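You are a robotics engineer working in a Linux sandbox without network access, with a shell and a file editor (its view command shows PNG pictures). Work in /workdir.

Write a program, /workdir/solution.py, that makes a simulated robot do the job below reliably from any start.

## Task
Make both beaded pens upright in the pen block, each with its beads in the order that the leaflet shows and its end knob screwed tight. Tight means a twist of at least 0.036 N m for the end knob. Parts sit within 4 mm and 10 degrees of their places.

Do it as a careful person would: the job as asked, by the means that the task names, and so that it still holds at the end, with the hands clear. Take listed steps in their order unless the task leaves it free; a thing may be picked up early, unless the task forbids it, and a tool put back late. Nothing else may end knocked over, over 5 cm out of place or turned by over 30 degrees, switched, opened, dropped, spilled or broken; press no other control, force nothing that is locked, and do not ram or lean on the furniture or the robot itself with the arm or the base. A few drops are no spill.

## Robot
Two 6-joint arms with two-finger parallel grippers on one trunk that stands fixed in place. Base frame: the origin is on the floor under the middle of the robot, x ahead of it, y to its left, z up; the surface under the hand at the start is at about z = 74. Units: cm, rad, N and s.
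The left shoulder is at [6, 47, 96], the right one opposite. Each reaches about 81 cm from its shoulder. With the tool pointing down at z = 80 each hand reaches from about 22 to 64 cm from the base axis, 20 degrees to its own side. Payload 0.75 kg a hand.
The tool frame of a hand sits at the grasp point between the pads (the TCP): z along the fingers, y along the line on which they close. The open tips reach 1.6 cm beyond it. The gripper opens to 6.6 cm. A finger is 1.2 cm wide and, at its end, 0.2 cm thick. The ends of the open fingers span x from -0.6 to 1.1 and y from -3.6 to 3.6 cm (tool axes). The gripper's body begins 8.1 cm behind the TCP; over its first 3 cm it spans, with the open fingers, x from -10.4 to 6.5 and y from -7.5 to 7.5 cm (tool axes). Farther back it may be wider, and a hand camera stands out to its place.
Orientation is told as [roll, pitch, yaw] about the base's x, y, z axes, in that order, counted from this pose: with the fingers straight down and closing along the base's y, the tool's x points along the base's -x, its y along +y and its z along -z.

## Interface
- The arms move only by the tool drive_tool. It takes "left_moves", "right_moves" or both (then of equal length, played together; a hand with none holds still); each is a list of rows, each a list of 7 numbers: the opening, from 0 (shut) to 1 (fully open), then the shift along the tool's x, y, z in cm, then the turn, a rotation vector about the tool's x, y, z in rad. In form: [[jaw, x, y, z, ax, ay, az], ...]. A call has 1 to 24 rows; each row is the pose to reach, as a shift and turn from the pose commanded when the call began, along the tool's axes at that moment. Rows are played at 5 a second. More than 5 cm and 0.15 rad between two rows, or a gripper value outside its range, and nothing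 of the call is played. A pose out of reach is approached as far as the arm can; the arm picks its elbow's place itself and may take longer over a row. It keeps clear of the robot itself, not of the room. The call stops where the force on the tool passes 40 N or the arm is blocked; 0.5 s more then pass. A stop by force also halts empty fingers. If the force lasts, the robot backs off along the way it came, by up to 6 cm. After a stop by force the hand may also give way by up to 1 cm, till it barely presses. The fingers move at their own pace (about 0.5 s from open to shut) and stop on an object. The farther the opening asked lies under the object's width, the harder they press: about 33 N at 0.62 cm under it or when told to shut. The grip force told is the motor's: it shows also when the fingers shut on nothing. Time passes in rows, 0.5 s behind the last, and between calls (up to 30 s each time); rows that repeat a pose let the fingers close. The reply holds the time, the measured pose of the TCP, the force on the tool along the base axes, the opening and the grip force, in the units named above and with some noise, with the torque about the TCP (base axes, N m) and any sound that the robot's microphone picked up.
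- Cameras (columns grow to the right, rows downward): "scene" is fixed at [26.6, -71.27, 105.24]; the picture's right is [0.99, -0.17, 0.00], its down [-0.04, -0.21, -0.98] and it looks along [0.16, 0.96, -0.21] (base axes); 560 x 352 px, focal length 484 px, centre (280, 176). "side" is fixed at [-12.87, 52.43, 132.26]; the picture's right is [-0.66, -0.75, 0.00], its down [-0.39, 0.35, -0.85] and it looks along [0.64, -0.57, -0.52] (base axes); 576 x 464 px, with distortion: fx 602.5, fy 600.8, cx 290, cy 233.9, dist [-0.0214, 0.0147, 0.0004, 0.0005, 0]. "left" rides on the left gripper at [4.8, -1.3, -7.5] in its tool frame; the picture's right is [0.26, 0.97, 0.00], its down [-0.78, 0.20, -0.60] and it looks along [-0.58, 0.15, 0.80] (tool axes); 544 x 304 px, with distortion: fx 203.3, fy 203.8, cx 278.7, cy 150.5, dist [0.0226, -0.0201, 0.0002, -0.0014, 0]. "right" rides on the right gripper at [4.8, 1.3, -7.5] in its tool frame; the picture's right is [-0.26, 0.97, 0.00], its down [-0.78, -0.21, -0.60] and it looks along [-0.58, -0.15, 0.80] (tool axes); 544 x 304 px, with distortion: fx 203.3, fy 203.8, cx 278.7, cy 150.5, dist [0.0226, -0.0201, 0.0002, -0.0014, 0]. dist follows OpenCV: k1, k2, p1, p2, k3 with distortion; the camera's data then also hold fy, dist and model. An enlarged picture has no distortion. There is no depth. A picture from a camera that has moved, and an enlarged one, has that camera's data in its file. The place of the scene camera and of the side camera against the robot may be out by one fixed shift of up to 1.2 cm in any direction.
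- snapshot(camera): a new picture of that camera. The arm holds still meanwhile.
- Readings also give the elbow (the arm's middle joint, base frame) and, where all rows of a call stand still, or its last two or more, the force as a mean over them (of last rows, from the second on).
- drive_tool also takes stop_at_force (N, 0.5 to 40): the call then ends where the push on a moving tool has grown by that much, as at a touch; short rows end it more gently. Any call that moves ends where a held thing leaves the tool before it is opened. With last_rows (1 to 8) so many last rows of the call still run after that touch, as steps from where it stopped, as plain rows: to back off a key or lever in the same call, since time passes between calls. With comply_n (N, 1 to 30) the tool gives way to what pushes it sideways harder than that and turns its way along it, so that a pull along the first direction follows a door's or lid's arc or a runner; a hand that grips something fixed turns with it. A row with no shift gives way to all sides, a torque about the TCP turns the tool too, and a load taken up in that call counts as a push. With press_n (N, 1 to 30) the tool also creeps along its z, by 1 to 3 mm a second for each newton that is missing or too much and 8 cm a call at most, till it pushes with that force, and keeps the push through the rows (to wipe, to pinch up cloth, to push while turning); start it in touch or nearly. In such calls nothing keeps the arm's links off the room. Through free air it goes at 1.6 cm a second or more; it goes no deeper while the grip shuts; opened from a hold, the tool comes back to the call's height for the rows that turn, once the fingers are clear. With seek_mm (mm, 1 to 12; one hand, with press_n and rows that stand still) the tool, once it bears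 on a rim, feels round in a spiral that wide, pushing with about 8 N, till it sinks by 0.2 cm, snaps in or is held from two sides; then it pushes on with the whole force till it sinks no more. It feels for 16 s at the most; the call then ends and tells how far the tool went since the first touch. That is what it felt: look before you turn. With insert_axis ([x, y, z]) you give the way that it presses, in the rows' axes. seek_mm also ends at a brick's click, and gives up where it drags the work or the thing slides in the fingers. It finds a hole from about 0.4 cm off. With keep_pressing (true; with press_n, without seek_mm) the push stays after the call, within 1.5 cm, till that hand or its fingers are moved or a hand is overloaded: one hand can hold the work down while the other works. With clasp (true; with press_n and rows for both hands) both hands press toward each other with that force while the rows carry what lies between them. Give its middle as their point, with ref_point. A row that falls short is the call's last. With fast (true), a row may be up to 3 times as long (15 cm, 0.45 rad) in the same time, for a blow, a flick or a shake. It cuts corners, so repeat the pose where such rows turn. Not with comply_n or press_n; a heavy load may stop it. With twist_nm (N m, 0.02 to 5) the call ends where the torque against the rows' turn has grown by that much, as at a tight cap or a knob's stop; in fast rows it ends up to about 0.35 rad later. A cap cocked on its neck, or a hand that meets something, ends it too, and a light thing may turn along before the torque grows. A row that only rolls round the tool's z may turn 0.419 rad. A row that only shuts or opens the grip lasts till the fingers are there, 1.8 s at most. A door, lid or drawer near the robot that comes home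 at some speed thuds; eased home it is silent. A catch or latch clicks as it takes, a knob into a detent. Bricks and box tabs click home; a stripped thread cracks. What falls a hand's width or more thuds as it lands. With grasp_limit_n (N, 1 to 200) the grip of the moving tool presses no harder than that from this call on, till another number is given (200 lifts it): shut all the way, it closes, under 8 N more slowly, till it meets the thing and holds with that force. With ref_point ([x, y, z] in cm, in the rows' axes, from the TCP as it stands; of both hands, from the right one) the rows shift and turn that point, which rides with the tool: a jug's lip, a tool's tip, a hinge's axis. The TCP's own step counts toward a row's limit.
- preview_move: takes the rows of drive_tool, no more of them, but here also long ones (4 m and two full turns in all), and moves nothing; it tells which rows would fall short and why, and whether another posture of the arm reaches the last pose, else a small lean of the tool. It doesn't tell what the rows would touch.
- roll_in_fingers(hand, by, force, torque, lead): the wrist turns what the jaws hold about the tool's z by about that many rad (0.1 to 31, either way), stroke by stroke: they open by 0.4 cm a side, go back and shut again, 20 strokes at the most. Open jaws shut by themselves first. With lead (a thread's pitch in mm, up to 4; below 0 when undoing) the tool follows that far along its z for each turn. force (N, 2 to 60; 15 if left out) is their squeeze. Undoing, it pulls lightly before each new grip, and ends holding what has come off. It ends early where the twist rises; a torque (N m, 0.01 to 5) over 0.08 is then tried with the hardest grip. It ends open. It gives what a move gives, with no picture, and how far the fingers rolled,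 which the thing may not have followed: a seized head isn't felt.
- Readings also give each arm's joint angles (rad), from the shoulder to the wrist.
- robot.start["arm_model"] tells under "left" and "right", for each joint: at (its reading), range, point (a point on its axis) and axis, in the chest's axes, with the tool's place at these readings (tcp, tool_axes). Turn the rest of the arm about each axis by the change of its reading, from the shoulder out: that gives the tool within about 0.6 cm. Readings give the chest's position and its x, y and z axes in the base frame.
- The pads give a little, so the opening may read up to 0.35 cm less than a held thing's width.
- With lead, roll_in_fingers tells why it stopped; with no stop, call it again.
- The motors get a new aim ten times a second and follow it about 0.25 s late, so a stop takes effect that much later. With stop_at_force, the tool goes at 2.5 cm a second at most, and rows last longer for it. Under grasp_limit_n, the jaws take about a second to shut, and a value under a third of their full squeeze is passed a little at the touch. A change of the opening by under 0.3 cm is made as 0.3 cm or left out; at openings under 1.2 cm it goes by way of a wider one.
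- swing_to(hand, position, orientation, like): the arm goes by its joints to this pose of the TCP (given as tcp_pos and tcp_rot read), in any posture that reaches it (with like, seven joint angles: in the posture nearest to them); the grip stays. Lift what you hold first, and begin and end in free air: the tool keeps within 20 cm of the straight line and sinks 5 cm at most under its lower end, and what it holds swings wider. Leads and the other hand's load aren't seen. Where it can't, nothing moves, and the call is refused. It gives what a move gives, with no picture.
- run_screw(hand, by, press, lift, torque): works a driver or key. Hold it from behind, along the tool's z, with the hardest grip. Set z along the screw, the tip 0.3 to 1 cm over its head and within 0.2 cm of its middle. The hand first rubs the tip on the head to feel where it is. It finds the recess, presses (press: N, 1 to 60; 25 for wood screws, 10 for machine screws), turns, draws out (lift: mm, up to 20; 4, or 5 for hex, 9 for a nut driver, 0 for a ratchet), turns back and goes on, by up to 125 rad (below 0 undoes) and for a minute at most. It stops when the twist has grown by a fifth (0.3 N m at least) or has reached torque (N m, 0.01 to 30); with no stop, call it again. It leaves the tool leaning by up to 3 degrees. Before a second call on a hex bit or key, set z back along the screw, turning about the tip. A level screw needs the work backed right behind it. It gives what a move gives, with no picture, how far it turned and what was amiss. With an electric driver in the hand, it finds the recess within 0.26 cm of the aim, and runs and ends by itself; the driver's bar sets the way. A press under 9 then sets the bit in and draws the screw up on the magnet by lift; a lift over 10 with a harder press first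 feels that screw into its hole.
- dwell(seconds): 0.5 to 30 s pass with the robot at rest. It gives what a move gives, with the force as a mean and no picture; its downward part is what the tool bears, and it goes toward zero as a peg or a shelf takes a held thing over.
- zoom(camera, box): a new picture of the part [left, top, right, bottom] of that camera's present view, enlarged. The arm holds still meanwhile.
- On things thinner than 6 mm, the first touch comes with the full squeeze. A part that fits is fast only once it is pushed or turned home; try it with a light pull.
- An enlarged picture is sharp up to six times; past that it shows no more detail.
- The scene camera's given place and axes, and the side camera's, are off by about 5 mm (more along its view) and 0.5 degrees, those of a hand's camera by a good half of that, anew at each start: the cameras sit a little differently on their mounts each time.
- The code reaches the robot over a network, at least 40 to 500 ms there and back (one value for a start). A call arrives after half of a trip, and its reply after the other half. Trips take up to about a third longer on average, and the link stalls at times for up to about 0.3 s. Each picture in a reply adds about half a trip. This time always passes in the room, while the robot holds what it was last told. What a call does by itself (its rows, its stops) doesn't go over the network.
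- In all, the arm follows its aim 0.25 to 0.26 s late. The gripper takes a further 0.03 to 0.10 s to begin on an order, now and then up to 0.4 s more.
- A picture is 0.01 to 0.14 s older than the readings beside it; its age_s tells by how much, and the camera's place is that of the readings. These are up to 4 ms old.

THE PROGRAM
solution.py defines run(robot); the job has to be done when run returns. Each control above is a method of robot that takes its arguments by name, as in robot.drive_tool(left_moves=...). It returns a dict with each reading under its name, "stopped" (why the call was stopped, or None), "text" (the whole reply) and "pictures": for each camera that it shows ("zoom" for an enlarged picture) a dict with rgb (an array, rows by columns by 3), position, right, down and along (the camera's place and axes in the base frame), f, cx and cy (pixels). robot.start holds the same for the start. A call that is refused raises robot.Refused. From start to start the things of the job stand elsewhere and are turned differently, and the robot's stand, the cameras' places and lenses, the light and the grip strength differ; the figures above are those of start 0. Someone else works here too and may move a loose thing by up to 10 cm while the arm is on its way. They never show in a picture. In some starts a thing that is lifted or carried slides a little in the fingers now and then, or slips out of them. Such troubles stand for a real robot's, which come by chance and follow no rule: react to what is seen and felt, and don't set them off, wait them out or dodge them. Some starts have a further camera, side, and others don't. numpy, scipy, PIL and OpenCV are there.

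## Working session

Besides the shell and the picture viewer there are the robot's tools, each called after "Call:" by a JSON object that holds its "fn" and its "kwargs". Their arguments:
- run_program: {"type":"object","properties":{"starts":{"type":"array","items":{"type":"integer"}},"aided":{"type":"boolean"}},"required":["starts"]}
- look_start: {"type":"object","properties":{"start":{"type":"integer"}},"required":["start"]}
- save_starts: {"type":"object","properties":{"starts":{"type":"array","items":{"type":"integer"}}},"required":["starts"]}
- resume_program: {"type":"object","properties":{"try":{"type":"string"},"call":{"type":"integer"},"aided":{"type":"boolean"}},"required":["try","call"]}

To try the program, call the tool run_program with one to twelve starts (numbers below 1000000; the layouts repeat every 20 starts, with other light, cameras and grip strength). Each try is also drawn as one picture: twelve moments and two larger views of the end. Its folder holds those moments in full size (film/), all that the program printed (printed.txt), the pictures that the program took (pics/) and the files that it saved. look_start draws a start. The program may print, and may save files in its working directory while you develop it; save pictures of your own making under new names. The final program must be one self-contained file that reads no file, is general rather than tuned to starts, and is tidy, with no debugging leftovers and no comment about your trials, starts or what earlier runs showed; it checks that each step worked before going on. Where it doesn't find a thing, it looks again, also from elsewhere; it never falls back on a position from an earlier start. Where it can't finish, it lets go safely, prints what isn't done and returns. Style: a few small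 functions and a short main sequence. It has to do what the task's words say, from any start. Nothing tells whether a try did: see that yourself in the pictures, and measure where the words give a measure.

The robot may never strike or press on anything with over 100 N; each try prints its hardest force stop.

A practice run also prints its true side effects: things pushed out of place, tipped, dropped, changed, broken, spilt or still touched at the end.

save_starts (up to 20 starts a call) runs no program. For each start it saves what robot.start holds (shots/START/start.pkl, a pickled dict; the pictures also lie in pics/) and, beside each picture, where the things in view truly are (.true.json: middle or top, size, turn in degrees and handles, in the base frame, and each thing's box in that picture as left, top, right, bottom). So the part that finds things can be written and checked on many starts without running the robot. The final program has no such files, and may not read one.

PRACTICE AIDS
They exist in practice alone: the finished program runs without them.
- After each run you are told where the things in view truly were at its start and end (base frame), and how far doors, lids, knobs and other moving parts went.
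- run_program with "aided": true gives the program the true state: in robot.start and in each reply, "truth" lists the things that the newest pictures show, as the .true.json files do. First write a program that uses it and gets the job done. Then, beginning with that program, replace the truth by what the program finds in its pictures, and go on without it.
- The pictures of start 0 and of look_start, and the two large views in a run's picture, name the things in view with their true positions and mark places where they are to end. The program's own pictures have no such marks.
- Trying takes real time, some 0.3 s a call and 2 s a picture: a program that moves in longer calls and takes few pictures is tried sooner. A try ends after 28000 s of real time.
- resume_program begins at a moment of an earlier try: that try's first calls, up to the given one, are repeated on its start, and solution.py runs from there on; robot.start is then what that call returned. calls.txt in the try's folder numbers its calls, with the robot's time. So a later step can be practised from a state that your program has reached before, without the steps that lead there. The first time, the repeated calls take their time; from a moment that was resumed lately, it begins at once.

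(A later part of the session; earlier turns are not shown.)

View /workdir/runs/056_start48/film.png

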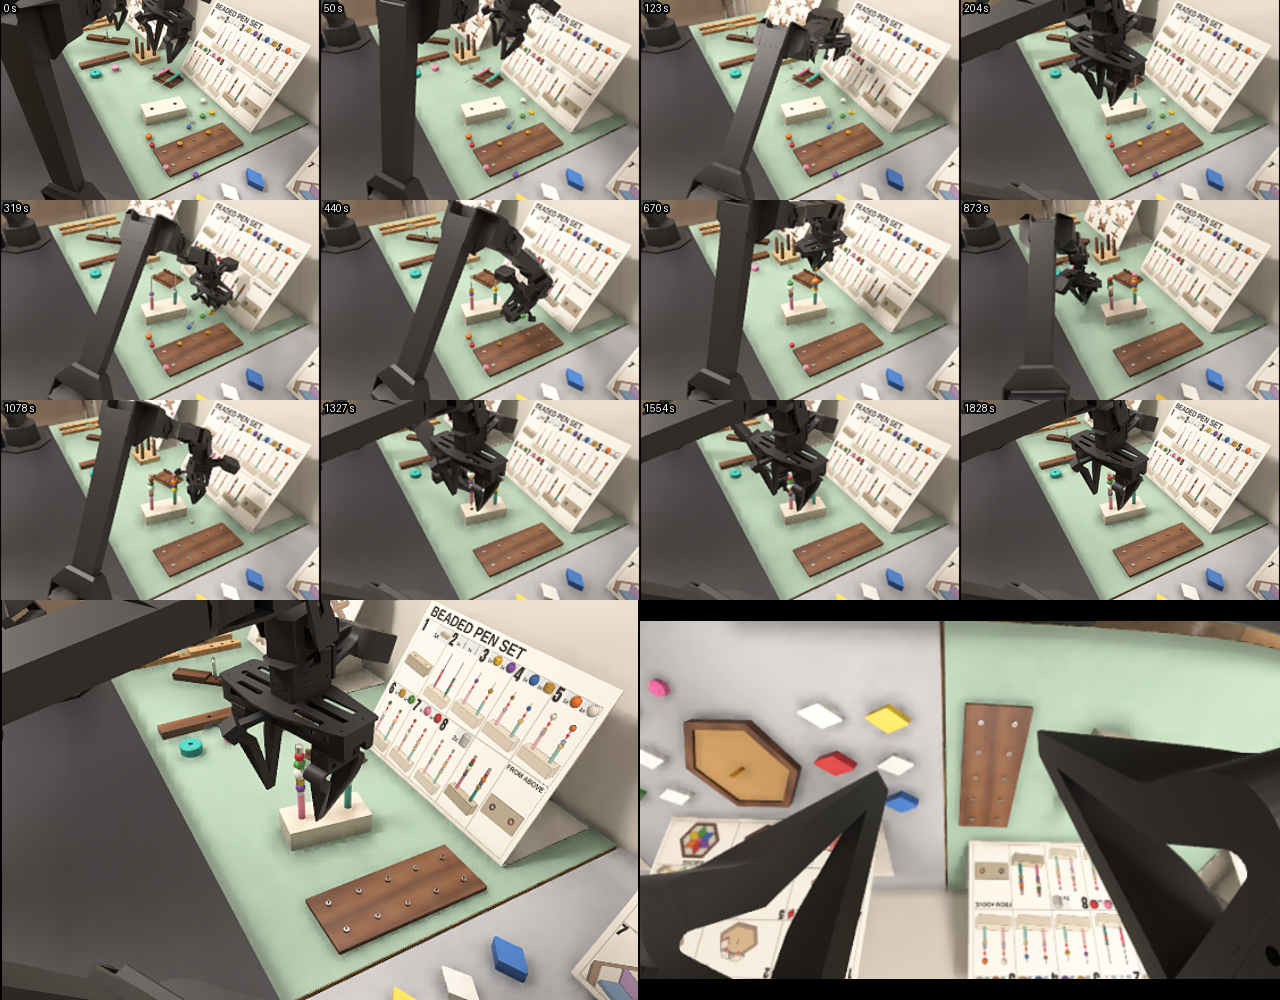

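```bash
cd /workdir; for s in 41 44 45; do echo "--- $s"; sed -n '/== 29/,$p' runs/056_start$s/log.txt | grep -E 'lean \(|release|sunk|SAID|inspect|leave|find_hole|held' | cut -c1-210; done
```

```text
--- 41
 948   #160 inspect [49.07  1.76 82.76] moved [-0.17  0.07  0.01] tilt 2 sc [2.4  2.34]
 948   filled [0.77, 0.72, 0.51, 0.39, 0.76, 0.66, 0.87, 0.87, 0.78, 0.77] lean (5, np.float64(0.039896116935964385))
 953   #162 inspect [50.21 -6.33 82.73] moved [ 0.31 -0.04 -0.02] tilt 2 sc [3.06 2.92]
 953   filled [0.93, 0.84, 0.89, 0.81, 0.95, 0.88, 0.82, 0.74, 0.93, 0.89] lean (5, np.float64(0.033751513337246145))
 969   #166 held hold [-1.57  0.04  0.37] was [-1.54  0.    0.41] turned 0.4 sc 1.08 w 1.05
 973   #167 find_hole [49.3   1.68 77.8 ] moved [ 0.06 -0.01 -0.  ] tilt 0 sc [0.84 0.81]
 974   #169 held hold [-1.44  0.04  0.42] was [-1.57  0.04  0.37] turned 2.2 sc 0.84 w 1.05
 977   #170 held hold [-1.43  0.03  0.44] was [-1.44  0.04  0.42] turned 0.4 sc 1.0 w 1.05
 992   sunk True pink pen n 14 -0.6 -0.1 5.0 -0.7 | -0.9 0.3 1.6 -0.6 | 0.5 -0.7 1.9 -0.8 | 0.2 -0.4 -0.2 -1.0 | -0.3 -0.3 -3.2 0.0 | end [ -0.11   0.93 -29.77] f 0.3
 992   release pink pen [49.24  1.74 82.97] l [48.52  1.96 81.68] lean 1.34 w 1.05 F [-3.5  5.9  5.6]
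 996   #171 leave_standing [49.16  1.5  82.69] moved [-0.08 -0.24 -0.06] tilt 1 sc [0.98]
1011   #174 held hold [-1.66  0.03  0.33] was [-1.45  0.    0.4 ] turned 1.0 sc 0.95 w 1.05
1015   #175 find_hole [49.95 -6.3  77.78] moved [ 0.01 -0.04 -0.02] tilt 0 sc [0.9  0.89]
1016   #177 held hold [-1.67  0.03  0.33] was [-1.66  0.03  0.33] turned 0.5 sc 0.9 w 1.05
1019   #178 held hold [-1.66  0.04  0.34] was [-1.67  0.03  0.33] turned 0.5 sc 0.94 w 1.05
1032   sunk True teal pen n 12 -0.8 0.4 1.3 -0.9 | -0.3 0.3 -0.2 -1.0 | 0.1 0.0 -2.5 -0.5 | end [ -0.34   0.45 -30.41] f 0.4
1032   release teal pen [49.86 -6.33 82.89] r [49.68 -6.97 81.33] lean 1.38 w 1.05 F [-1.7 -1.1  5.5]
1036   #179 leave_standing [50.03 -6.45 82.72] moved [ 0.17 -0.12 -0.03] tilt 2 sc [1.07]
1041   #180 inspect [49.54  1.43 82.74] moved [ 0.28 -0.25 -0.01] tilt 3 sc [2.36 2.62]
1041   filled [0.82, 0.78, 0.62, 0.43, 0.82, 0.69, 0.87, 0.9, 0.8, 0.8] lean (5, np.float64(0.051481906007117655))
1046   #182 inspect [50.16 -6.05 82.75] moved [ 0.24  0.24 -0.  ] tilt 3 sc [3.05 2.9 ]
1046   filled [0.92, 0.87, 0.87, 0.82, 0.94, 0.9, 0.81, 0.76, 0.92, 0.91] lean (5, np.float64(0.047115186331896416))
1062   #186 held hold [-1.59  0.02  0.42] was [-1.45  0.    0.48] turned 0.4 sc 1.07 w 1.05
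1066   #187 find_hole [49.28  1.65 77.82] moved [ 0.02 -0.03  0.02] tilt 0 sc [0.85 0.81]
1067   #189 held hold [-1.6   0.03  0.41] was [-1.59  0.02  0.42] turned 1.1 sc 0.91 w 1.05
1069   #190 held hold [-1.52  0.04  0.44] was [-1.6   0.03  0.41] turned 0.2 sc 1.04 w 1.05
1082   sunk True pink pen n 12 -0.2 0.1 4.4 -0.7 | -0.1 -0.1 2.9 -1.3 | -0.1 0.5 0.5 -1.0 | 0.1 0.2 -2.2 -0.5 | end [  0.31   0.14 -30.08] f -0.4
1082   release pink pen [49.3   1.58 82.96] l [48.64  1.77 81.54] lean 1.40 w 1.05 F [-5.5  8.7  6.3]
1086   #191 leave_standing [49.14  1.46 82.64] moved [-0.16 -0.12 -0.11] tilt 2 sc [0.9]
1101   #194 held hold [-1.46  0.03  0.34] was [-1.35  0.    0.39] turned 0.6 sc 0.84 w 1.05
1105   #195 find_hole [49.88 -6.33 77.76] moved [-0.07  0.01 -0.04] tilt 0 sc [0.9  0.88]
1106   #197 held hold [-1.52 -0.01  0.34] was [-1.46  0.03  0.34] turned 1.0 sc 0.83 w 1.05
1108   #198 held hold [-1.64 -0.    0.39] was [-1.52 -0.01  0.34] turned 0.4 sc 0.94 w 1.05
1121   sunk True teal pen n 12 0.3 -0.4 5.6 -0.8 | 0.4 -0.1 4.6 -1.2 | -0.3 -0.7 2.5 -0.6 | -1.1 -1.0 -1.9 -0.8 | end [ -0.22   0.14 -29.95] f -0.7
1121   release teal pen [49.88 -6.3  82.92] r [49.26 -6.43 81.36] lean 1.41 w 1.05 F [-4.2 -6.1  5.4]
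1125   #199 leave_standing [49.88 -6.35 82.57] moved [ 0.   -0.05 -0.18] tilt 3 sc [0.94]
1130   #200 inspect [49.5   1.39 82.75] moved [ 0.28 -0.26  0.  ] tilt 3 sc [2.36 2.62]
1130   filled [0.8, 0.79, 0.6, 0.45, 0.81, 0.69, 0.87, 0.9, 0.82, 0.8] lean (5, np.float64(0.04961102395061368))
1135   #202 inspect [49.94 -6.37 82.71] moved [ 0.06 -0.05 -0.04] tilt 1 sc [2.99 2.74]
1135   filled [0.9, 0.84, 0.88, 0.79, 0.93, 0.88, 0.78, 0.73, 0.92, 0.9] lean (5, np.float64(0.009326668602566526))
1151   #206 held hold [-1.44  0.02  0.42] was [-1.26  0.    0.49] turned 0.8 sc 0.99 w 1.05
1155   #207 find_hole [49.26  1.62 77.79] moved [ 0.04 -0.03 -0.01] tilt 0 sc [0.86 0.82]
1156   #209 held hold [-1.44  0.04  0.42] was [-1.44  0.02  0.42] turned 1.9 sc 0.86 w 1.05
1158   #210 held hold [-1.45  0.02  0.44] was [-1.44  0.04  0.42] turned 0.2 sc 1.02 w 1.05
1171   sunk True pink pen n 12 -0.8 1.7 3.8 -0.6 | 0.8 0.0 2.4 -0.3 | 0.8 0.3 -0.2 -0.4 | 0.1 0.2 -2.2 -1.3 | end [  0.43   0.44 -29.95] f -1.1
1171   release pink pen [49.36  1.53 82.94] l [48.74  1.74 81.58] lean 1.41 w 1.05 F [-5.5  8.2  5.2]
1175   #211 leave_standing [49.23  1.43 82.7 ] moved [-0.13 -0.11 -0.05] tilt 2 sc [0.99]
1179   #212 inspect [49.54  1.38 82.75] moved [ 0.25 -0.24 -0.  ] tilt 3 sc [2.31 2.46]
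1179   filled [0.83, 0.85, 0.63, 0.61, 0.76, 0.64, 0.82, 0.81, 0.83, 0.83] lean (5, np.float64(0.050457065537285045))
1184   #214 inspect [49.97 -6.4  82.73] moved [ 0.02 -0.04 -0.02] tilt 0 sc [3.01 2.78]
1184   filled [0.9, 0.85, 0.87, 0.8, 0.94, 0.88, 0.8, 0.75, 0.93, 0.9] lean (5, np.float64(0.005685461134848914))
1200   #218 held hold [-1.61  0.05  0.36] was [-1.42  0.    0.46] turned 1.3 sc 1.1 w 1.05
1204   #219 find_hole [49.23  1.64 77.79] moved [-0.06  0.02 -0.01] tilt 0 sc [0.86 0.82]
1205   #221 held hold [-1.62  0.06  0.34] was [-1.61  0.05  0.36] turned 1.2 sc 0.93 w 1.05
1207   #222 held hold [-1.61  0.04  0.34] was [-1.62  0.06  0.34] turned 0.5 sc 1.13 w 1.05
1221   sunk True pink pen n 13 -0.3 1.7 4.9 -0.6 | 0.2 0.6 2.4 -1.3 | 0.4 0.1 1.6 -0.2 | 0.3 0.8 -0.8 -0.2 | -0.1 -0.4 -2.8 -1.1 | end [ -0.08   1.04 -31.46] f -0.6
1221   release pink pen [49.24  1.62 82.79] l [48.66  1.81 81.26] lean 1.40 w 1.05 F [-5.2  7.6  5.8]
1225   #223 leave_standing [49.2   1.42 82.73] moved [-0.04 -0.2  -0.02] tilt 3 sc [1.03]
1229   #224 inspect [49.5   1.33 82.71] moved [ 0.27 -0.34 -0.04] tilt 3 sc [2.27 2.43]
1229   filled [0.84, 0.85, 0.61, 0.63, 0.74, 0.63, 0.82, 0.83, 0.8, 0.84] lean (5, np.float64(0.05892484987468538))
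1234   #226 inspect [49.96 -6.31 82.73] moved [ 0.06  0.   -0.02] tilt 0 sc [3.   2.77]
1234   filled [0.9, 0.84, 0.88, 0.79, 0.94, 0.88, 0.78, 0.74, 0.92, 0.9] lean (5, np.float64(0.0032025213956158693))
1250   #230 held hold [-1.67  0.03  0.46] was [-1.53  0.    0.51] turned 0.6 sc 1.07 w 1.05
1254   #231 find_hole [49.18  1.62 77.8 ] moved [-0.05 -0.05  0.  ] tilt 0 sc [0.83 0.81]
1255   #233 held hold [-1.67  0.04  0.47] was [-1.67  0.03  0.46] turned 1.5 sc 0.94 w 1.05
1257   #234 held hold [-1.67  0.04  0.48] was [-1.67  0.04  0.47] turned 0.2 sc 1.1 w 1.05
1271   sunk True pink pen n 13 -0.8 0.8 0.7 -0.4 | -1.5 1.5 -3.2 -1.3 | end [  0.01   0.76 -29.4 ] f -0.5
1271   release pink pen [49.2   1.52 83.01] l [48.5   1.76 81.44] lean 1.41 w 1.05 F [-6.4 11.   7. ]
1275   #235 leave_standing [49.1   1.35 82.66] moved [-0.1  -0.17 -0.09] tilt 3 sc [0.98]
1275 SAID a pen leans in its hole
1330   #236 inspect [49.42  1.3  82.73] moved [ 0.23 -0.32 -0.02] tilt 3 sc [2.37 2.65]
1330   filled [0.83, 0.79, 0.58, 0.45, 0.8, 0.67, 0.89, 0.91, 0.81, 0.82] lean (5, np.float64(0.05509616657933575))
1335   #238 inspect [49.95 -6.39 82.72] moved [ 0.1  -0.04 -0.03] tilt 0 sc [2.92 2.81]
1335   filled [0.88, 0.83, 0.86, 0.8, 0.93, 0.89, 0.77, 0.74, 0.92, 0.9] lean (5, np.float64(0.00622900082396631))
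1351   #242 held hold [-1.74  0.03  0.39] was [-1.62  0.    0.44] turned 1.1 sc 1.1 w 1.05
1355   #243 find_hole [49.19  1.59 77.79] moved [ 0.01 -0.03 -0.01] tilt 0 sc [0.85 0.81]
1356   #245 held hold [-1.74  0.03  0.38] was [-1.74  0.03  0.39] turned 1.5 sc 0.96 w 1.05
1358   #246 held hold [-1.73  0.04  0.39] was [-1.74  0.03  0.38] turned 0.1 sc 1.11 w 1.05
1374   sunk True pink pen n 15 0.3 -0.0 1.9 -0.3 | 0.5 -0.1 0.9 -1.2 | 0.7 -0.0 -0.4 -0.6 | 1.1 0.6 -0.3 -0.4 | 0.7 0.0 -0.4 -0.9 | 0.2 0.0 -2.4 -0.4 | end [  0.31   0.46 -30.41] f -1.0
1374   release pink pen [49.28  1.55 82.9 ] l [48.62  1.75 81.26] lean 1.40 w 1.05 F [-5.2  6.8  5.1]
1378   #247 leave_standing [49.1   1.41 82.71] moved [-0.18 -0.14 -0.04] tilt 2 sc [0.9]
1382   #248 inspect [49.48  1.36 82.74] moved [ 0.26 -0.24 -0.01] tilt 3 sc [2.27 2.41]
1382   filled [0.84, 0.84, 0.63, 0.64, 0.73, 0.62, 0.83, 0.82, 0.85, 0.83] lean (5, np.float64(0.04818619238820083))
1387   #250 inspect [49.92 -6.4  82.74] moved [ 0.04 -0.03 -0.01] tilt 0 sc [2.95 2.85]
1387   filled [0.9, 0.84, 0.87, 0.79, 0.93, 0.89, 0.78, 0.73, 0.91, 0.9] lean (5, np.float64(0.004630042321323141))
1403   #254 held hold [-1.64  0.02  0.51] was [-1.49  0.    0.59] turned 0.2 sc 1.08 w 1.05
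1407   #255 find_hole [49.2   1.59 77.78] moved [-0.02 -0.01 -0.02] tilt 0 sc [0.87 0.81]
1408   #257 held hold [-1.64  0.04  0.5 ] was [-1.64  0.02  0.51] turned 1.5 sc 0.95 w 1.05
1410   #258 held hold [-1.63  0.04  0.5 ] was [-1.64  0.04  0.5 ] turned 0.3 sc 1.1 w 1.05
1424   sunk True pink pen n 13 0.7 0.6 5.2 -0.6 | 1.6 0.4 2.8 -0.6 | 0.2 0.1 0.5 -0.8 | 0.5 -0.9 -3.3 -0.8 | end [  1.37  -0.27 -31.57] f -1.1
1424   release pink pen [49.31  1.46 82.77] l [48.59  1.68 81.23] lean 1.42 w 1.05 F [-5.5  9.2  5.7]
1428   #259 leave_standing [49.23  1.39 82.65] moved [-0.08 -0.07 -0.1 ] tilt 2 sc [0.96]
1432   #260 inspect [49.47  1.31 82.78] moved [ 0.21 -0.24  0.03] tilt 2 sc [2.31 2.42]
1432   filled [0.8, 0.84, 0.56, 0.63, 0.73, 0.64, 0.78, 0.77, 0.82, 0.82] lean (5, np.float64(0.029758708941655526))
1437   #262 inspect [49.96 -6.48 82.72] moved [ 0.04 -0.06 -0.03] tilt 0 sc [3.   2.73]
1437   filled [0.91, 0.84, 0.87, 0.79, 0.93, 0.89, 0.79, 0.75, 0.92, 0.91] lean (5, np.float64(0.004940779647599474))
1453   #266 held hold [-1.45 -0.01  0.52] was [-1.36  0.    0.56] turned 0.1 sc 0.95 w 1.05
1457   #267 find_hole [49.26  1.54 77.78] moved [ 0.   -0.01 -0.02] tilt 0 sc [0.86 0.81]
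1458   #269 held hold [-1.47  0.03  0.52] was [-1.45 -0.01  0.52] turned 2.2 sc 0.84 w 1.05
1460   #270 held hold [-1.47  0.02  0.53] was [-1.47  0.03  0.52] turned 0.3 sc 1.0 w 1.05
1473   sunk True pink pen n 12 0.6 -1.4 4.1 -0.5 | 0.9 -1.0 4.5 -4.0 | 0.7 -0.2 -0.1 -1.1 | 1.4 0.5 -2.8 -0.9 | end [ -0.33   0.9  -31.41] f -0.4
1473   release pink pen [49.2   1.58 82.78] l [48.49  1.81 81.41] lean 1.42 w 1.05 F [-4.5  6.1  5.8]
1477   #271 leave_standing [49.15  1.33 82.72] moved [-0.05 -0.25 -0.03] tilt 2 sc [1.]
1481   #272 inspect [49.55  1.26 82.71] moved [ 0.31 -0.32 -0.04] tilt 2 sc [2.35 2.38]
1481   filled [0.83, 0.84, 0.62, 0.62, 0.77, 0.63, 0.81, 0.79, 0.85, 0.83] lean (5, np.float64(0.04286362741585775))
1486   #274 inspect [49.96 -6.47 82.74] moved [ 0.06 -0.07 -0.01] tilt 0 sc [2.94 2.71]
1486   filled [0.91, 0.83, 0.87, 0.8, 0.93, 0.88, 0.79, 0.73, 0.91, 0.89] lean (5, np.float64(0.007063871547735344))
1502   #278 held hold [-1.59 -0.02  0.52] was [-1.47  0.    0.58] turned 0.6 sc 1.08 w 1.05
1506   #279 find_hole [49.25  1.53 77.81] moved [ 0.01 -0.04  0.01] tilt 0 sc [0.86 0.81]
1507   #281 held hold [-1.6   0.03  0.51] was [-1.59 -0.02  0.52] turned 1.5 sc 0.92 w 1.05
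1509   #282 held hold [-1.59  0.02  0.52] was [-1.6   0.03  0.51] turned 0.1 sc 1.09 w 1.05
1523   sunk True pink pen n 13 0.1 0.8 4.4 -1.0 | 0.6 0.1 2.9 -1.2 | 0.5 0.7 0.3 -0.5 | 0.4 0.7 -1.7 -0.1 | -0.0 -1.5 -3.1 -0.7 | end [  0.74   0.12 -30.12] f -0.6
1523   release pink pen [49.3   1.47 82.95] l [48.56  1.69 81.46] lean 1.41 w 1.05 F [-6.5  7.8  6.2]
1527   #283 leave_standing [49.21  1.47 82.6 ] moved [-0.09  0.01 -0.15] tilt 3 sc [0.87]
1531   #284 inspect [49.38  1.45 82.71] moved [ 0.09 -0.07 -0.04] tilt 0 sc [2.17 2.38]
1531   filled [0.81, 0.83, 0.54, 0.58, 0.72, 0.65, 0.78, 0.73, 0.8, 0.84] lean (5, np.float64(0.007823755131531974))
1536   #286 inspect [49.98 -6.52 82.72] moved [ 0.03 -0.07 -0.03] tilt 0 sc [3.  2.7]
1536   filled [0.91, 0.84, 0.88, 0.79, 0.94, 0.89, 0.8, 0.74, 0.93, 0.9] lean (5, np.float64(0.0045530949355669))
1537 SAID The pink pen is made.
1537 SAID The teal pen is made.
--- 44
 871   #154 inspect [47.28  3.67 82.78] moved [-0.19  0.2   0.03] tilt 2 sc [2.63 2.63]
 871   filled [0.8, 0.73, 0.64, 0.55, 0.74, 0.79, 0.9, 0.88, 0.86, 0.84] lean (5, np.float64(0.03290433382045051))
 876   #156 inspect [55.09  2.02 82.8 ] moved [-0.25 -0.05  0.05] tilt 2 sc [2.94 3.01]
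 876   filled [0.91, 0.91, 0.86, 0.85, 0.93, 0.91, 0.78, 0.74, 0.96, 0.94] lean (5, np.float64(0.029527114216897746))
 891   #160 held hold [-1.45 -0.03  0.1 ] was [-1.36  0.    0.17] turned 0.6 sc 1.02 w 1.05
 895   #161 find_hole [47.41  3.5  77.77] moved [-0.06  0.03 -0.03] tilt 0 sc [0.87 0.88]
 896   #163 held hold [-1.47 -0.01  0.07] was [-1.45 -0.03  0.1 ] turned 1.4 sc 1.0 w 1.05
 899   #164 held hold [-1.48 -0.01  0.06] was [-1.47 -0.01  0.07] turned 0.3 sc 1.0 w 1.05
 911   sunk True pink pen n 11 -0.8 -0.6 3.6 -1.7 | 0.1 -0.6 0.8 -0.7 | -0.5 -0.3 -2.4 -0.7 | end [ -0.83   0.62 -30.51] f 0.2
 911   release pink pen [47.35  3.52 82.87] l [47.26  4.06 81.49] lean 1.23 w 1.05 F [-5.8  4.4  5.5]
 915   #165 leave_standing [47.34  3.65 82.81] moved [-0.    0.12  0.06] tilt 1 sc [0.9]
 930   #168 held hold [-1.52 -0.03  0.44] was [-1.44  0.    0.49] turned 1.5 sc 1.02 w 1.05
 934   #169 find_hole [55.25  2.12 77.84] moved [-0.   -0.    0.04] tilt 0 sc [0.86 0.86]
 935   #171 held hold [-1.52 -0.01  0.41] was [-1.52 -0.03  0.44] turned 0.2 sc 0.94 w 1.05
 938   #172 held hold [-1.45 -0.    0.47] was [-1.52 -0.01  0.41] turned 0.6 sc 0.95 w 1.05
 953   sunk True teal pen n 14 -1.7 -1.2 4.0 -0.7 | 0.6 0.7 4.9 -1.1 | 0.9 1.7 0.2 -0.5 | -0.2 -0.3 -1.5 -0.4 | -0.3 -0.5 -1.6 -1.5 | end [  0.42   0.31 -30.47] f 0.2
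 953   release teal pen [55.29  2.19 82.94] l [54.89  2.87 81.64] lean 1.34 w 1.05 F [-9.2  7.9  6.6]
 957   #173 leave_standing [55.01  2.22 82.81] moved [-0.28  0.03  0.06] tilt 2 sc [1.06]
 961   #174 inspect [47.5   3.21 82.76] moved [ 0.11 -0.33  0.01] tilt 3 sc [2.76 2.64]
 961   filled [0.84, 0.77, 0.75, 0.6, 0.78, 0.81, 0.93, 0.9, 0.88, 0.87] lean (5, np.float64(0.05548217497609783))
 966   #176 inspect [55.08  2.07 82.81] moved [-0.19 -0.07  0.06] tilt 2 sc [2.99 3.06]
 966   filled [0.9, 0.91, 0.85, 0.86, 0.92, 0.91, 0.74, 0.75, 0.95, 0.95] lean (5, np.float64(0.030080142414880395))
 981   #180 held hold [-1.58 -0.02  0.32] was [-1.4   0.    0.43] turned 0.1 sc 1.02 w 1.05
 986   #181 find_hole [47.39  3.5  77.79] moved [-0.   -0.04 -0.01] tilt 0 sc [0.86 0.88]
 987   #183 held hold [-1.59  0.    0.3 ] was [-1.58 -0.02  0.32] turned 1.1 sc 1.03 w 1.05
 990   #184 held hold [-1.58 -0.04  0.31] was [-1.59  0.    0.3 ] turned 0.3 sc 1.02 w 1.05
1004   sunk True pink pen n 13 0.7 -0.8 5.6 -1.4 | -0.1 -0.1 3.1 -1.8 | -1.4 0.1 -0.1 -0.7 | 1.9 0.9 -2.5 -1.2 | 2.0 -0.4 -2.5 -1.2 | end [ -0.38   0.87 -30.76] f -0.5
1004   release pink pen [47.4   3.56 82.86] l [47.31  4.23 81.4 ] lean 1.33 w 1.05 F [-7.9  6.3  6. ]
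1008   #185 leave_standing [47.23  4.21 83.15] moved [-0.18  0.64  0.4 ] tilt 2 sc [0.92]
1023   #188 held hold [-1.69 -0.01  0.41] was [-1.6   0.    0.47] turned 1.8 sc 1.06 w 1.05
< truncated lines 153-157 >
...3.02] l [54.91  2.71 81.6 ] lean 1.34 w 1.05 F [-10.2   8.6   6.5]
1048   #193 leave_standing [55.21  2.14 82.78] moved [-0.08  0.09  0.03] tilt 1 sc [0.95]
1052   #194 inspect [47.27  3.68 82.82] moved [-0.09  0.17  0.07] tilt 2 sc [2.51 2.68]
1052   filled [0.77, 0.72, 0.62, 0.52, 0.75, 0.82, 0.9, 0.87, 0.84, 0.82] lean (5, np.float64(0.03839316585497128))
1057   #196 inspect [55.14  2.19 82.8 ] moved [-0.1   0.09  0.05] tilt 2 sc [3.01 3.  ]
1057   filled [0.9, 0.9, 0.86, 0.85, 0.93, 0.91, 0.77, 0.73, 0.96, 0.93] lean (5, np.float64(0.03198821065333535))
1072   #200 held hold [-1.49 -0.04  0.19] was [-1.4   0.    0.27] turned 0.3 sc 1.04 w 1.08
1076   #201 find_hole [47.38  3.48 77.83] moved [ 0.02 -0.02  0.03] tilt 0 sc [0.87 0.89]
1077   #203 held hold [-1.48 -0.01  0.17] was [-1.49 -0.04  0.19] turned 0.8 sc 0.99 w 1.05
1080   #204 held hold [-1.48 -0.01  0.16] was [-1.48 -0.01  0.17] turned 0.6 sc 1.01 w 1.05
1094   sunk True pink pen n 13 -1.0 0.0 3.5 -1.8 | -0.3 0.1 0.8 -1.1 | 0.5 -0.7 -0.0 -1.4 | 0.3 -0.5 -2.5 -1.2 | end [ -0.18  -0.24 -31.36] f -0.4
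1094   release pink pen [47.44  3.42 82.84] l [47.32  4.06 81.5 ] lean 1.23 w 1.05 F [-7.6  6.   5.3]
1098   #205 leave_standing [47.36  3.5  82.8 ] moved [-0.08  0.08  0.05] tilt 1 sc [0.86]
1113   #208 held hold [-1.57 -0.02  0.31] was [-1.48  0.    0.37] turned 0.8 sc 1.03 w 1.05
1117   #209 find_hole [55.23  2.07 77.84] moved [-0.03  0.    0.04] tilt 0 sc [0.86 0.85]
1118   #211 held hold [-1.56 -0.01  0.3 ] was [-1.57 -0.02  0.31] turned 0.7 sc 0.97 w 1.05
1121   #212 held hold [-1.56 -0.02  0.29] was [-1.56 -0.01  0.3 ] turned 0.3 sc 1.06 w 1.05
1134   sunk True teal pen n 12 -0.5 -0.1 5.2 -0.4 | -0.8 0.3 2.8 -0.8 | 0.8 -0.7 1.6 -1.1 | 1.2 -0.9 2.4 -1.2 | 1.0 -0.8 2.1 -2.4 | -1.0 0.3 -0.4 -3.7 | end [ -0.01  -0.5  -30.2 ] f -0.8
1134   release teal pen [55.18  2.04 82.97] l [54.88  2.62 81.53] lean 1.33 w 1.05 F [-2.8  2.8  3.9]
1138   #213 leave_standing [55.16  2.14 82.8 ] moved [-0.02  0.1   0.05] tilt 0 sc [1.01]
1142   #214 inspect [47.42  3.23 82.78] moved [ 0.08 -0.22  0.03] tilt 2 sc [2.6  2.65]
1142   filled [0.84, 0.75, 0.71, 0.56, 0.77, 0.8, 0.93, 0.88, 0.87, 0.86] lean (5, np.float64(0.036684921938277985))
1147   #216 inspect [55.14  2.11 82.8 ] moved [-0.08  0.07  0.05] tilt 1 sc [3.03 2.97]
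1147   filled [0.92, 0.9, 0.86, 0.85, 0.93, 0.91, 0.77, 0.73, 0.96, 0.93] lean (5, np.float64(0.024311499923282336))
1162   #220 held hold [-1.6  -0.03  0.25] was [-1.39  0.    0.38] turned 0.4 sc 1.03 w 1.05
1167   #221 find_hole [47.41  3.45 77.81] moved [0.07 0.01 0.01] tilt 0 sc [0.87 0.89]
1168   #223 held hold [-1.6  -0.01  0.22] was [-1.6  -0.03  0.25] turned 1.3 sc 1.01 w 1.02
1171   #224 held hold [-1.59 -0.06  0.21] was [-1.6  -0.01  0.22] turned 0.4 sc 1.01 w 1.02
1184   sunk True pink pen n 12 -0.3 -1.8 4.8 -1.3 | 1.9 -0.2 4.9 -0.7 | 0.6 0.2 1.7 -1.6 | -0.8 0.7 -1.5 -1.5 | end [ -0.45  -0.14 -30.  ] f -0.3
1184   release pink pen [47.38  3.42 82.96] l [47.31  4.03 81.48] lean 1.31 w 1.05 F [-7.   4.3  5.5]
1188   #225 leave_standing [47.52  3.56 82.78] moved [0.15 0.14 0.03] tilt 1 sc [0.9]
1203   #228 held hold [-1.53 -0.01  0.29] was [-1.45  0.    0.35] turned 0.4 sc 1.03 w 1.05
1207   #229 find_hole [55.22  2.07 77.83] moved [-0.04  0.03  0.03] tilt 0 sc [0.85 0.84]
1208   #231 held hold [-1.53 -0.02  0.28] was [-1.53 -0.01  0.29] turned 0.6 sc 0.97 w 1.05
1211   #232 held hold [-1.52 -0.01  0.26] was [-1.53 -0.02  0.28] turned 0.5 sc 1.05 w 1.05
1224   sunk True teal pen n 12 0.2 0.2 5.3 -0.6 | -0.0 0.2 2.5 -1.4 | 0.0 0.2 -0.2 -0.5 | 0.7 -0.2 -0.2 -1.1 | 0.7 -0.2 -1.1 -0.4 | end [  0.3   -0.18 -29.4 ] f -0.1
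1224   release teal pen [55.29  2.03 83.04] l [54.98  2.59 81.64] lean 1.32 w 1.05 F [-9.2  7.2  6.4]
1228   #233 leave_standing [55.12  2.19 82.79] moved [-0.18  0.15  0.04] tilt 1 sc [1.07]
1232   #234 inspect [47.54  3.14 82.75] moved [ 0.17 -0.33 -0.  ] tilt 3 sc [2.6  2.57]
1232   filled [0.85, 0.77, 0.73, 0.58, 0.77, 0.81, 0.79, 0.87, 0.88, 0.89] lean (5, np.float64(0.0606375067017356))
1237   #236 inspect [55.23  1.97 82.8 ] moved [-0.01 -0.09  0.05] tilt 0 sc [3.02 3.08]
1237   filled [0.92, 0.91, 0.87, 0.86, 0.94, 0.91, 0.78, 0.74, 0.96, 0.94] lean (5, np.float64(0.0009839104154214366))
1252   #240 held hold [-1.55 -0.02  0.26] was [-1.37  0.    0.35] turned 0.1 sc 1.04 w 1.08
1257   #241 find_hole [47.4   3.47 77.83] moved [0.03 0.01 0.03] tilt 0 sc [0.87 0.89]
1258   #243 held hold [-1.55 -0.    0.25] was [-1.55 -0.02  0.26] turned 1.4 sc 1.02 w 1.08
1261   #244 held hold [-1.55 -0.03  0.26] was [-1.55 -0.    0.25] turned 0.4 sc 1.03 w 1.08
1275   sunk True pink pen n 13 -0.1 -0.6 5.6 -0.8 | -0.6 -1.1 4.0 -0.7 | -0.9 -0.8 2.7 -1.7 | -0.5 -0.2 0.4 -1.0 | -0.7 0.3 -3.3 -1.1 | end [ -0.27   0.19 -30.74] f -0.5
1275   release pink pen [47.45  3.46 82.9 ] l [47.37  4.07 81.46] lean 1.33 w 1.05 F [-7.1  5.   5.6]
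1279   #245 leave_standing [47.49  3.58 82.77] moved [0.04 0.12 0.02] tilt 1 sc [0.93]
1279 SAID a pen leans in its hole
1336   #246 inspect [47.54  3.19 82.75] moved [ 0.14 -0.28 -0.  ] tilt 3 sc [2.86 2.76]
1336   filled [0.85, 0.77, 0.72, 0.58, 0.87, 0.8, 0.77, 0.71, 0.87, 0.84] lean (5, np.float64(0.04604509527866452))
1341   #248 inspect [55.22  2.04 82.82] moved [-0.06 -0.03  0.07] tilt 0 sc [3.07 3.05]
1341   filled [0.9, 0.93, 0.86, 0.87, 0.91, 0.94, 0.74, 0.78, 0.94, 0.97] lean (5, np.float64(0.00867224534479834))
1355   #252 held hold [-1.61 -0.01  0.22] was [-1.44  0.    0.32] turned 0.5 sc 1.05 w 1.05
1360   #253 find_hole [47.41  3.48 77.84] moved [0.01 0.01 0.04] tilt 0 sc [0.8  0.85]
1361   #255 held hold [-1.61  0.02  0.2 ] was [-1.61 -0.01  0.22] turned 1.0 sc 1.01 w 1.05
1364   #256 held hold [-1.6  -0.01  0.19] was [-1.61  0.02  0.2 ] turned 0.8 sc 1.02 w 1.05
1377   sunk True pink pen n 12 -0.0 -0.2 3.8 -0.8 | 0.4 0.1 1.8 -0.5 | -0.0 0.2 -0.6 -1.0 | -0.1 0.0 -2.4 -0.1 | end [ -0.28   0.42 -29.77] f -0.3
1377   release pink pen [47.49  3.49 83.01] l [47.29  4.03 81.51] lean 1.32 w 1.05 F [-6.2  5.1  6. ]
1381   #257 leave_standing [47.46  3.83 82.81] moved [-0.03  0.35  0.06] tilt 2 sc [0.89]
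1385   #258 inspect [47.57  3.32 82.77] moved [ 0.15 -0.17  0.02] tilt 2 sc [2.49 2.48]
1385   filled [0.82, 0.76, 0.68, 0.57, 0.77, 0.83, 0.77, 0.81, 0.86, 0.86] lean (5, np.float64(0.03556737031585932))
1390   #260 inspect [55.22  1.99 82.76] moved [-0.07 -0.11  0.01] tilt 0 sc [2.94 3.04]
1390   filled [0.92, 0.91, 0.87, 0.86, 0.94, 0.91, 0.81, 0.74, 0.96, 0.95] lean (5, np.float64(0.0065790960979576875))
1405   #264 held hold [-1.64  0.01  0.28] was [-1.5   0.    0.35] turned 0.6 sc 1.06 w 1.05
1410   #265 find_hole [47.44  3.47 77.8 ] moved [ 0.02 -0.03 -0.  ] tilt 0 sc [0.83 0.87]
1411   #267 held hold [-1.64  0.02  0.26] was [-1.64  0.01  0.28] turned 1.0 sc 1.05 w 1.05
1414   #268 held hold [-1.62 -0.04  0.27] was [-1.64  0.02  0.26] turned 0.6 sc 1.03 w 1.05
1428   sunk True pink pen n 13 0.2 -0.6 5.8 -1.1 | 0.7 -0.3 3.7 -0.4 | 0.7 -0.6 3.6 -1.3 | 0.7 -0.7 1.0 -1.0 | 0.0 0.1 -1.0 -1.1 | -0.5 0.8 -3.4 -0.8 | end [ -0.52   0.21 -30.18] f -0.1
1428   release pink pen [47.34  3.51 82.93] l [47.16  4.17 81.43] lean 1.31 w 1.05 F [-3.3  2.2  5.2]
1432   #269 leave_standing [47.48  3.71 82.83] moved [0.14 0.2  0.08] tilt 1 sc [0.94]
1436   #270 inspect [47.63  3.1  82.74] moved [ 0.22 -0.38 -0.01] tilt 4 sc [2.57 2.76]
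1436   filled [0.85, 0.79, 0.73, 0.6, 0.76, 0.84, 0.84, 0.88, 0.88, 0.88] lean (5, np.float64(0.06627591660378548))
1441   #272 inspect [55.23  1.97 82.78] moved [-0.06 -0.11  0.03] tilt 0 sc [2.87 3.1 ]
1441   filled [0.87, 0.91, 0.86, 0.87, 0.93, 0.91, 0.8, 0.74, 0.98, 0.94] lean (5, np.float64(0.004621341065952012))
1456   #276 held hold [-1.49  0.01  0.3 ] was [-1.29  0.    0.39] turned 0.8 sc 1.0 w 1.05
1461   #277 find_hole [47.44  3.45 77.8 ] moved [ 0.03 -0.03 -0.  ] tilt 0 sc [0.87 0.88]
1462   #279 held hold [-1.51  0.02  0.29] was [-1.49  0.01  0.3 ] turned 1.2 sc 0.96 w 1.05
1465   #280 held hold [-1.49  0.01  0.29] was [-1.51  0.02  0.29] turned 0.6 sc 0.99 w 1.05
1480   sunk True pink pen n 14 0.7 -1.0 5.5 -0.8 | 1.9 -1.0 5.1 -1.0 | -0.2 0.5 2.2 -1.4 | -1.6 0.9 -2.3 -1.3 | 0.5 -0.4 -3.5 -0.7 | end [ -0.8    0.77 -30.72] f -0.8
1480   release pink pen [47.41  3.47 82.88] l [47.21  4.06 81.49] lean 1.34 w 1.05 F [-7.7  5.6  5.9]
1484   #281 leave_standing [47.08  3.79 82.94] moved [-0.33  0.32  0.19] tilt 2 sc [0.82]
1488   #282 inspect [47.16  3.37 82.79] moved [-0.25 -0.11  0.04] tilt 2 sc [2.46 2.49]
1488   filled [0.81, 0.71, 0.68, 0.5, 0.75, 0.79, 0.87, 0.84, 0.85, 0.83] lean (5, np.float64(0.03528119739130457))
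1493   #284 inspect [55.24  1.98 82.78] moved [-0.04 -0.1   0.03] tilt 0 sc [3.08 3.03]
1493   filled [0.92, 0.91, 0.88, 0.87, 0.94, 0.92, 0.79, 0.75, 0.96, 0.95] lean (5, np.float64(0.0031755111907082996))
1508   #288 held hold [-1.48 -0.03  0.24] was [-1.34  0.    0.33] turned 2.2 sc 1.03 w 1.05
1512   #289 find_hole [47.42  3.45 77.79] moved [ 0.01 -0.03 -0.01] tilt 0 sc [0.86 0.89]
1513   #291 held hold [-1.48 -0.    0.21] was [-1.48 -0.03  0.24] turned 1.1 sc 1.01 w 1.05
1516   #292 held hold [-1.47 -0.02  0.19] was [-1.48 -0.    0.21] turned 0.4 sc 1.02 w 1.05
1530   sunk True pink pen n 13 -1.0 -0.2 3.3 -0.9 | 0.0 -0.3 2.7 -1.4 | 0.3 -0.4 1.1 -1.4 | -0.2 -0.0 -0.8 -1.1 | end [  0.12  -0.2  -30.73] f 0.5
1530   release pink pen [47.46  3.37 82.86] l [47.25  4.   81.53] lean 1.24 w 1.05 F [-6.1  5.4  6.7]
1534   #293 leave_standing [47.44  3.64 82.84] moved [-0.02  0.27  0.09] tilt 1 sc [0.94]
1538   #294 inspect [47.53  3.15 82.75] moved [ 0.1  -0.27 -0.  ] tilt 3 sc [2.64 2.47]
1538   filled [0.85, 0.76, 0.72, 0.61, 0.77, 0.82, 0.85, 0.87, 0.87, 0.87] lean (5, np.float64(0.04971197863517755))
1543   #296 inspect [55.19  1.99 82.81] moved [-0.11 -0.04  0.06] tilt 0 sc [3.04 3.06]
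1543   filled [0.92, 0.91, 0.87, 0.86, 0.93, 0.91, 0.77, 0.75, 0.96, 0.95] lean (5, np.float64(0.002411040835406033))
1544 SAID The pink pen is made.
1544 SAID The teal pen is made.
--- 45
 804   #132 inspect [42.65 -6.81 82.74] moved [ 0.01  0.1  -0.01] tilt 1 sc [2.61 2.51]
 804   filled [0.73, 0.78, 0.66, 0.75, 0.83, 0.8, 0.91, 0.93, 0.84, 0.88] lean (5, np.float64(0.022930839538114034))
 809   #134 inspect [ 42.95 -15.11  82.77] moved [ 0.13 -0.21  0.02] tilt 1 sc [2.59 2.58]
 809   filled [0.89, 0.85, 0.82, 0.75, 0.95, 0.91, 0.83, 0.71, 0.92, 0.9] lean (5, np.float64(0.018079363385440247))
 825   #138 held hold [-1.43  0.02  0.32] was [-1.3   0.    0.36] turned 0.6 sc 0.96 w 1.07
 829   #139 find_hole [42.62 -6.92 77.8 ] moved [-0.02 -0.01  0.  ] tilt 0 sc [0.8  0.84]
 830   #141 held hold [-1.44  0.01  0.33] was [-1.43  0.02  0.32] turned 1.7 sc 0.84 w 1.07
 832   #142 held hold [-1.46  0.02  0.34] was [-1.44  0.01  0.33] turned 0.3 sc 0.92 w 1.07
 846   sunk True pink pen n 13 0.1 0.4 4.1 -1.2 | 0.6 -0.2 4.5 -0.4 | 1.4 0.5 2.5 -1.3 | -0.9 -0.1 -0.1 -0.6 | end [ -1.15   1.16 -31.26] f -0.4
 846   release pink pen [42.46 -6.85 82.82] l [41.86 -6.5  81.5 ] lean 1.32 w 1.05 F [-4.   8.1  5.2]
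 850   #143 leave_standing [42.44 -6.87 82.58] moved [-0.02 -0.02 -0.17] tilt 6 sc [0.94]
 856   #144 inspect [42.53 -6.85 82.77] moved [-0.02  0.02  0.02] tilt 2 sc [2.58 2.56]
 856   filled [0.71, 0.76, 0.64, 0.73, 0.81, 0.81, 0.89, 0.93, 0.83, 0.88] lean (5, np.float64(0.027297424653925376))
 861   #146 inspect [ 42.92 -15.09  82.75] moved [ 0.18 -0.23 -0.  ] tilt 1 sc [2.57 2.63]
 861   filled [0.9, 0.87, 0.81, 0.73, 0.95, 0.91, 0.85, 0.71, 0.93, 0.9] lean (5, np.float64(0.014464465063996318))
 877   #150 held hold [-1.49  0.02  0.42] was [-1.46  0.    0.45] turned 0.7 sc 0.94 w 1.05
 881   #151 find_hole [42.61 -6.89 77.82] moved [ 0.05 -0.03  0.02] tilt 0 sc [0.86 0.85]
 882   #153 held hold [-1.51  0.02  0.43] was [-1.49  0.02  0.42] turned 2.0 sc 0.85 w 1.05
 884   #154 held hold [-1.51  0.03  0.44] was [-1.51  0.02  0.43] turned 0.3 sc 0.95 w 1.05
 898   sunk True pink pen n 13 0.2 -0.4 4.1 -0.1 | 0.5 0.0 2.6 -0.9 | -0.4 0.1 -1.0 -0.6 | end [ -0.1   -0.23 -29.56] f -0.3
 898   release pink pen [42.56 -6.96 83.01] l [41.98 -6.47 81.63] lean 1.35 w 1.05 F [-3.   6.3  5.4]
 902   #155 leave_standing [42.43 -7.01 82.7 ] moved [-0.13 -0.05 -0.05] tilt 2 sc [0.9]
 908   #156 inspect [42.77 -7.06 82.75] moved [ 0.17 -0.14  0.  ] tilt 2 sc [2.72 2.56]
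 908   filled [0.73, 0.76, 0.64, 0.72, 0.84, 0.74, 0.9, 0.93, 0.85, 0.87] lean (5, np.float64(0.03403835929923883))
 913   #158 inspect [ 42.9  -15.08  82.75] moved [ 0.13 -0.17 -0.  ] tilt 1 sc [2.64 2.61]
 913   filled [0.89, 0.85, 0.82, 0.75, 0.95, 0.91, 0.83, 0.71, 0.93, 0.9] lean (5, np.float64(0.017340749948611952))
 929   #162 held hold [-1.54  0.02  0.48] was [-1.43  0.    0.54] turned 1.1 sc 0.95 w 1.05
 933   #163 find_hole [42.56 -6.86 77.79] moved [-0.04  0.05 -0.01] tilt 0 sc [0.84 0.85]
 934   #165 held hold [-1.55 -0.    0.48] was [-1.54  0.02  0.48] turned 1.0 sc 0.83 w 1.05
 936   #166 held hold [-1.55  0.03  0.48] was [-1.55 -0.    0.48] turned 0.6 sc 0.95 w 1.05
 951   sunk True pink pen n 14 -0.0 0.3 5.7 -0.9 | -0.0 -0.2 3.5 -0.9 | 0.3 -0.3 1.2 -0.9 | 0.3 0.1 -0.2 -0.5 | 0.1 0.1 -2.5 -0.6 | end [ -1.43   1.8  -31.42] f 0.2
 951   release pink pen [42.34 -6.66 82.8 ] l [41.75 -6.19 81.36] lean 1.39 w 1.05 F [-4.6  8.   6. ]
 955   #167 leave_standing [42.29 -6.7  82.64] moved [-0.05 -0.04 -0.11] tilt 4 sc [0.99]
 961   #168 inspect [42.44 -6.64 82.75] moved [-0.04  0.13  0.  ] tilt 1 sc [2.64 2.52]
 961   filled [0.72, 0.78, 0.65, 0.75, 0.82, 0.8, 0.89, 0.94, 0.84, 0.88] lean (5, np.float64(0.0135515247559155))
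 966   #170 inspect [ 42.85 -14.93  82.75] moved [ 0.19 -0.17 -0.  ] tilt 1 sc [2.58 2.69]
 966   filled [0.89, 0.87, 0.81, 0.75, 0.95, 0.91, 0.84, 0.71, 0.92, 0.9] lean (5, np.float64(0.02396787288152957))
 982   #174 held hold [-1.59  0.04  0.05] was [-1.51  0.    0.11] turned 1.2 sc 0.85 w 1.05
 987   #175 find_hole [ 42.84 -14.77  77.82] moved [0.18 0.   0.02] tilt 0 sc [0.87 0.84]
 988   #177 held hold [-1.58  0.01  0.04] was [-1.59  0.04  0.05] turned 0.9 sc 0.97 w 1.05
 991   #178 held hold [-1.58  0.01  0.02] was [-1.58  0.01  0.04] turned 0.2 sc 0.89 w 1.05
1006   sunk True teal pen n 14 -1.0 1.1 4.1 0.0 | -0.6 -0.3 1.7 -0.6 | -0.1 -0.9 1.6 0.1 | -0.3 -1.0 1.1 -0.1 | -0.6 -0.7 -1.7 -0.2 | -0.4 -0.1 -3.5 -0.2 | end [  0.46  -0.08 -30.18] f -1.5
1006   release teal pen [ 42.86 -14.81  82.95] l [ 42.29 -14.48  81.51] lean 1.16 w 1.05 F [ 2.  -3.7  0.9]
1010   #179 leave_standing [ 42.85 -14.9   82.73] moved [-0.01 -0.09 -0.02] tilt 2 sc [1.03]
1016   #180 inspect [42.51 -6.77 82.76] moved [-0.16  0.01  0.01] tilt 0 sc [2.61 2.48]
1016   filled [0.73, 0.78, 0.65, 0.74, 0.82, 0.8, 0.9, 0.93, 0.84, 0.89] lean (5, np.float64(0.007579985236009704))
1021   #182 inspect [ 43.2  -15.05  82.73] moved [ 0.35 -0.27 -0.02] tilt 3 sc [2.55 2.71]
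1021   filled [0.89, 0.88, 0.81, 0.76, 0.94, 0.93, 0.84, 0.75, 0.92, 0.92] lean (5, np.float64(0.04418383829271328))
1022 SAID The pink pen is made.
1022 SAID The teal pen is made.
```

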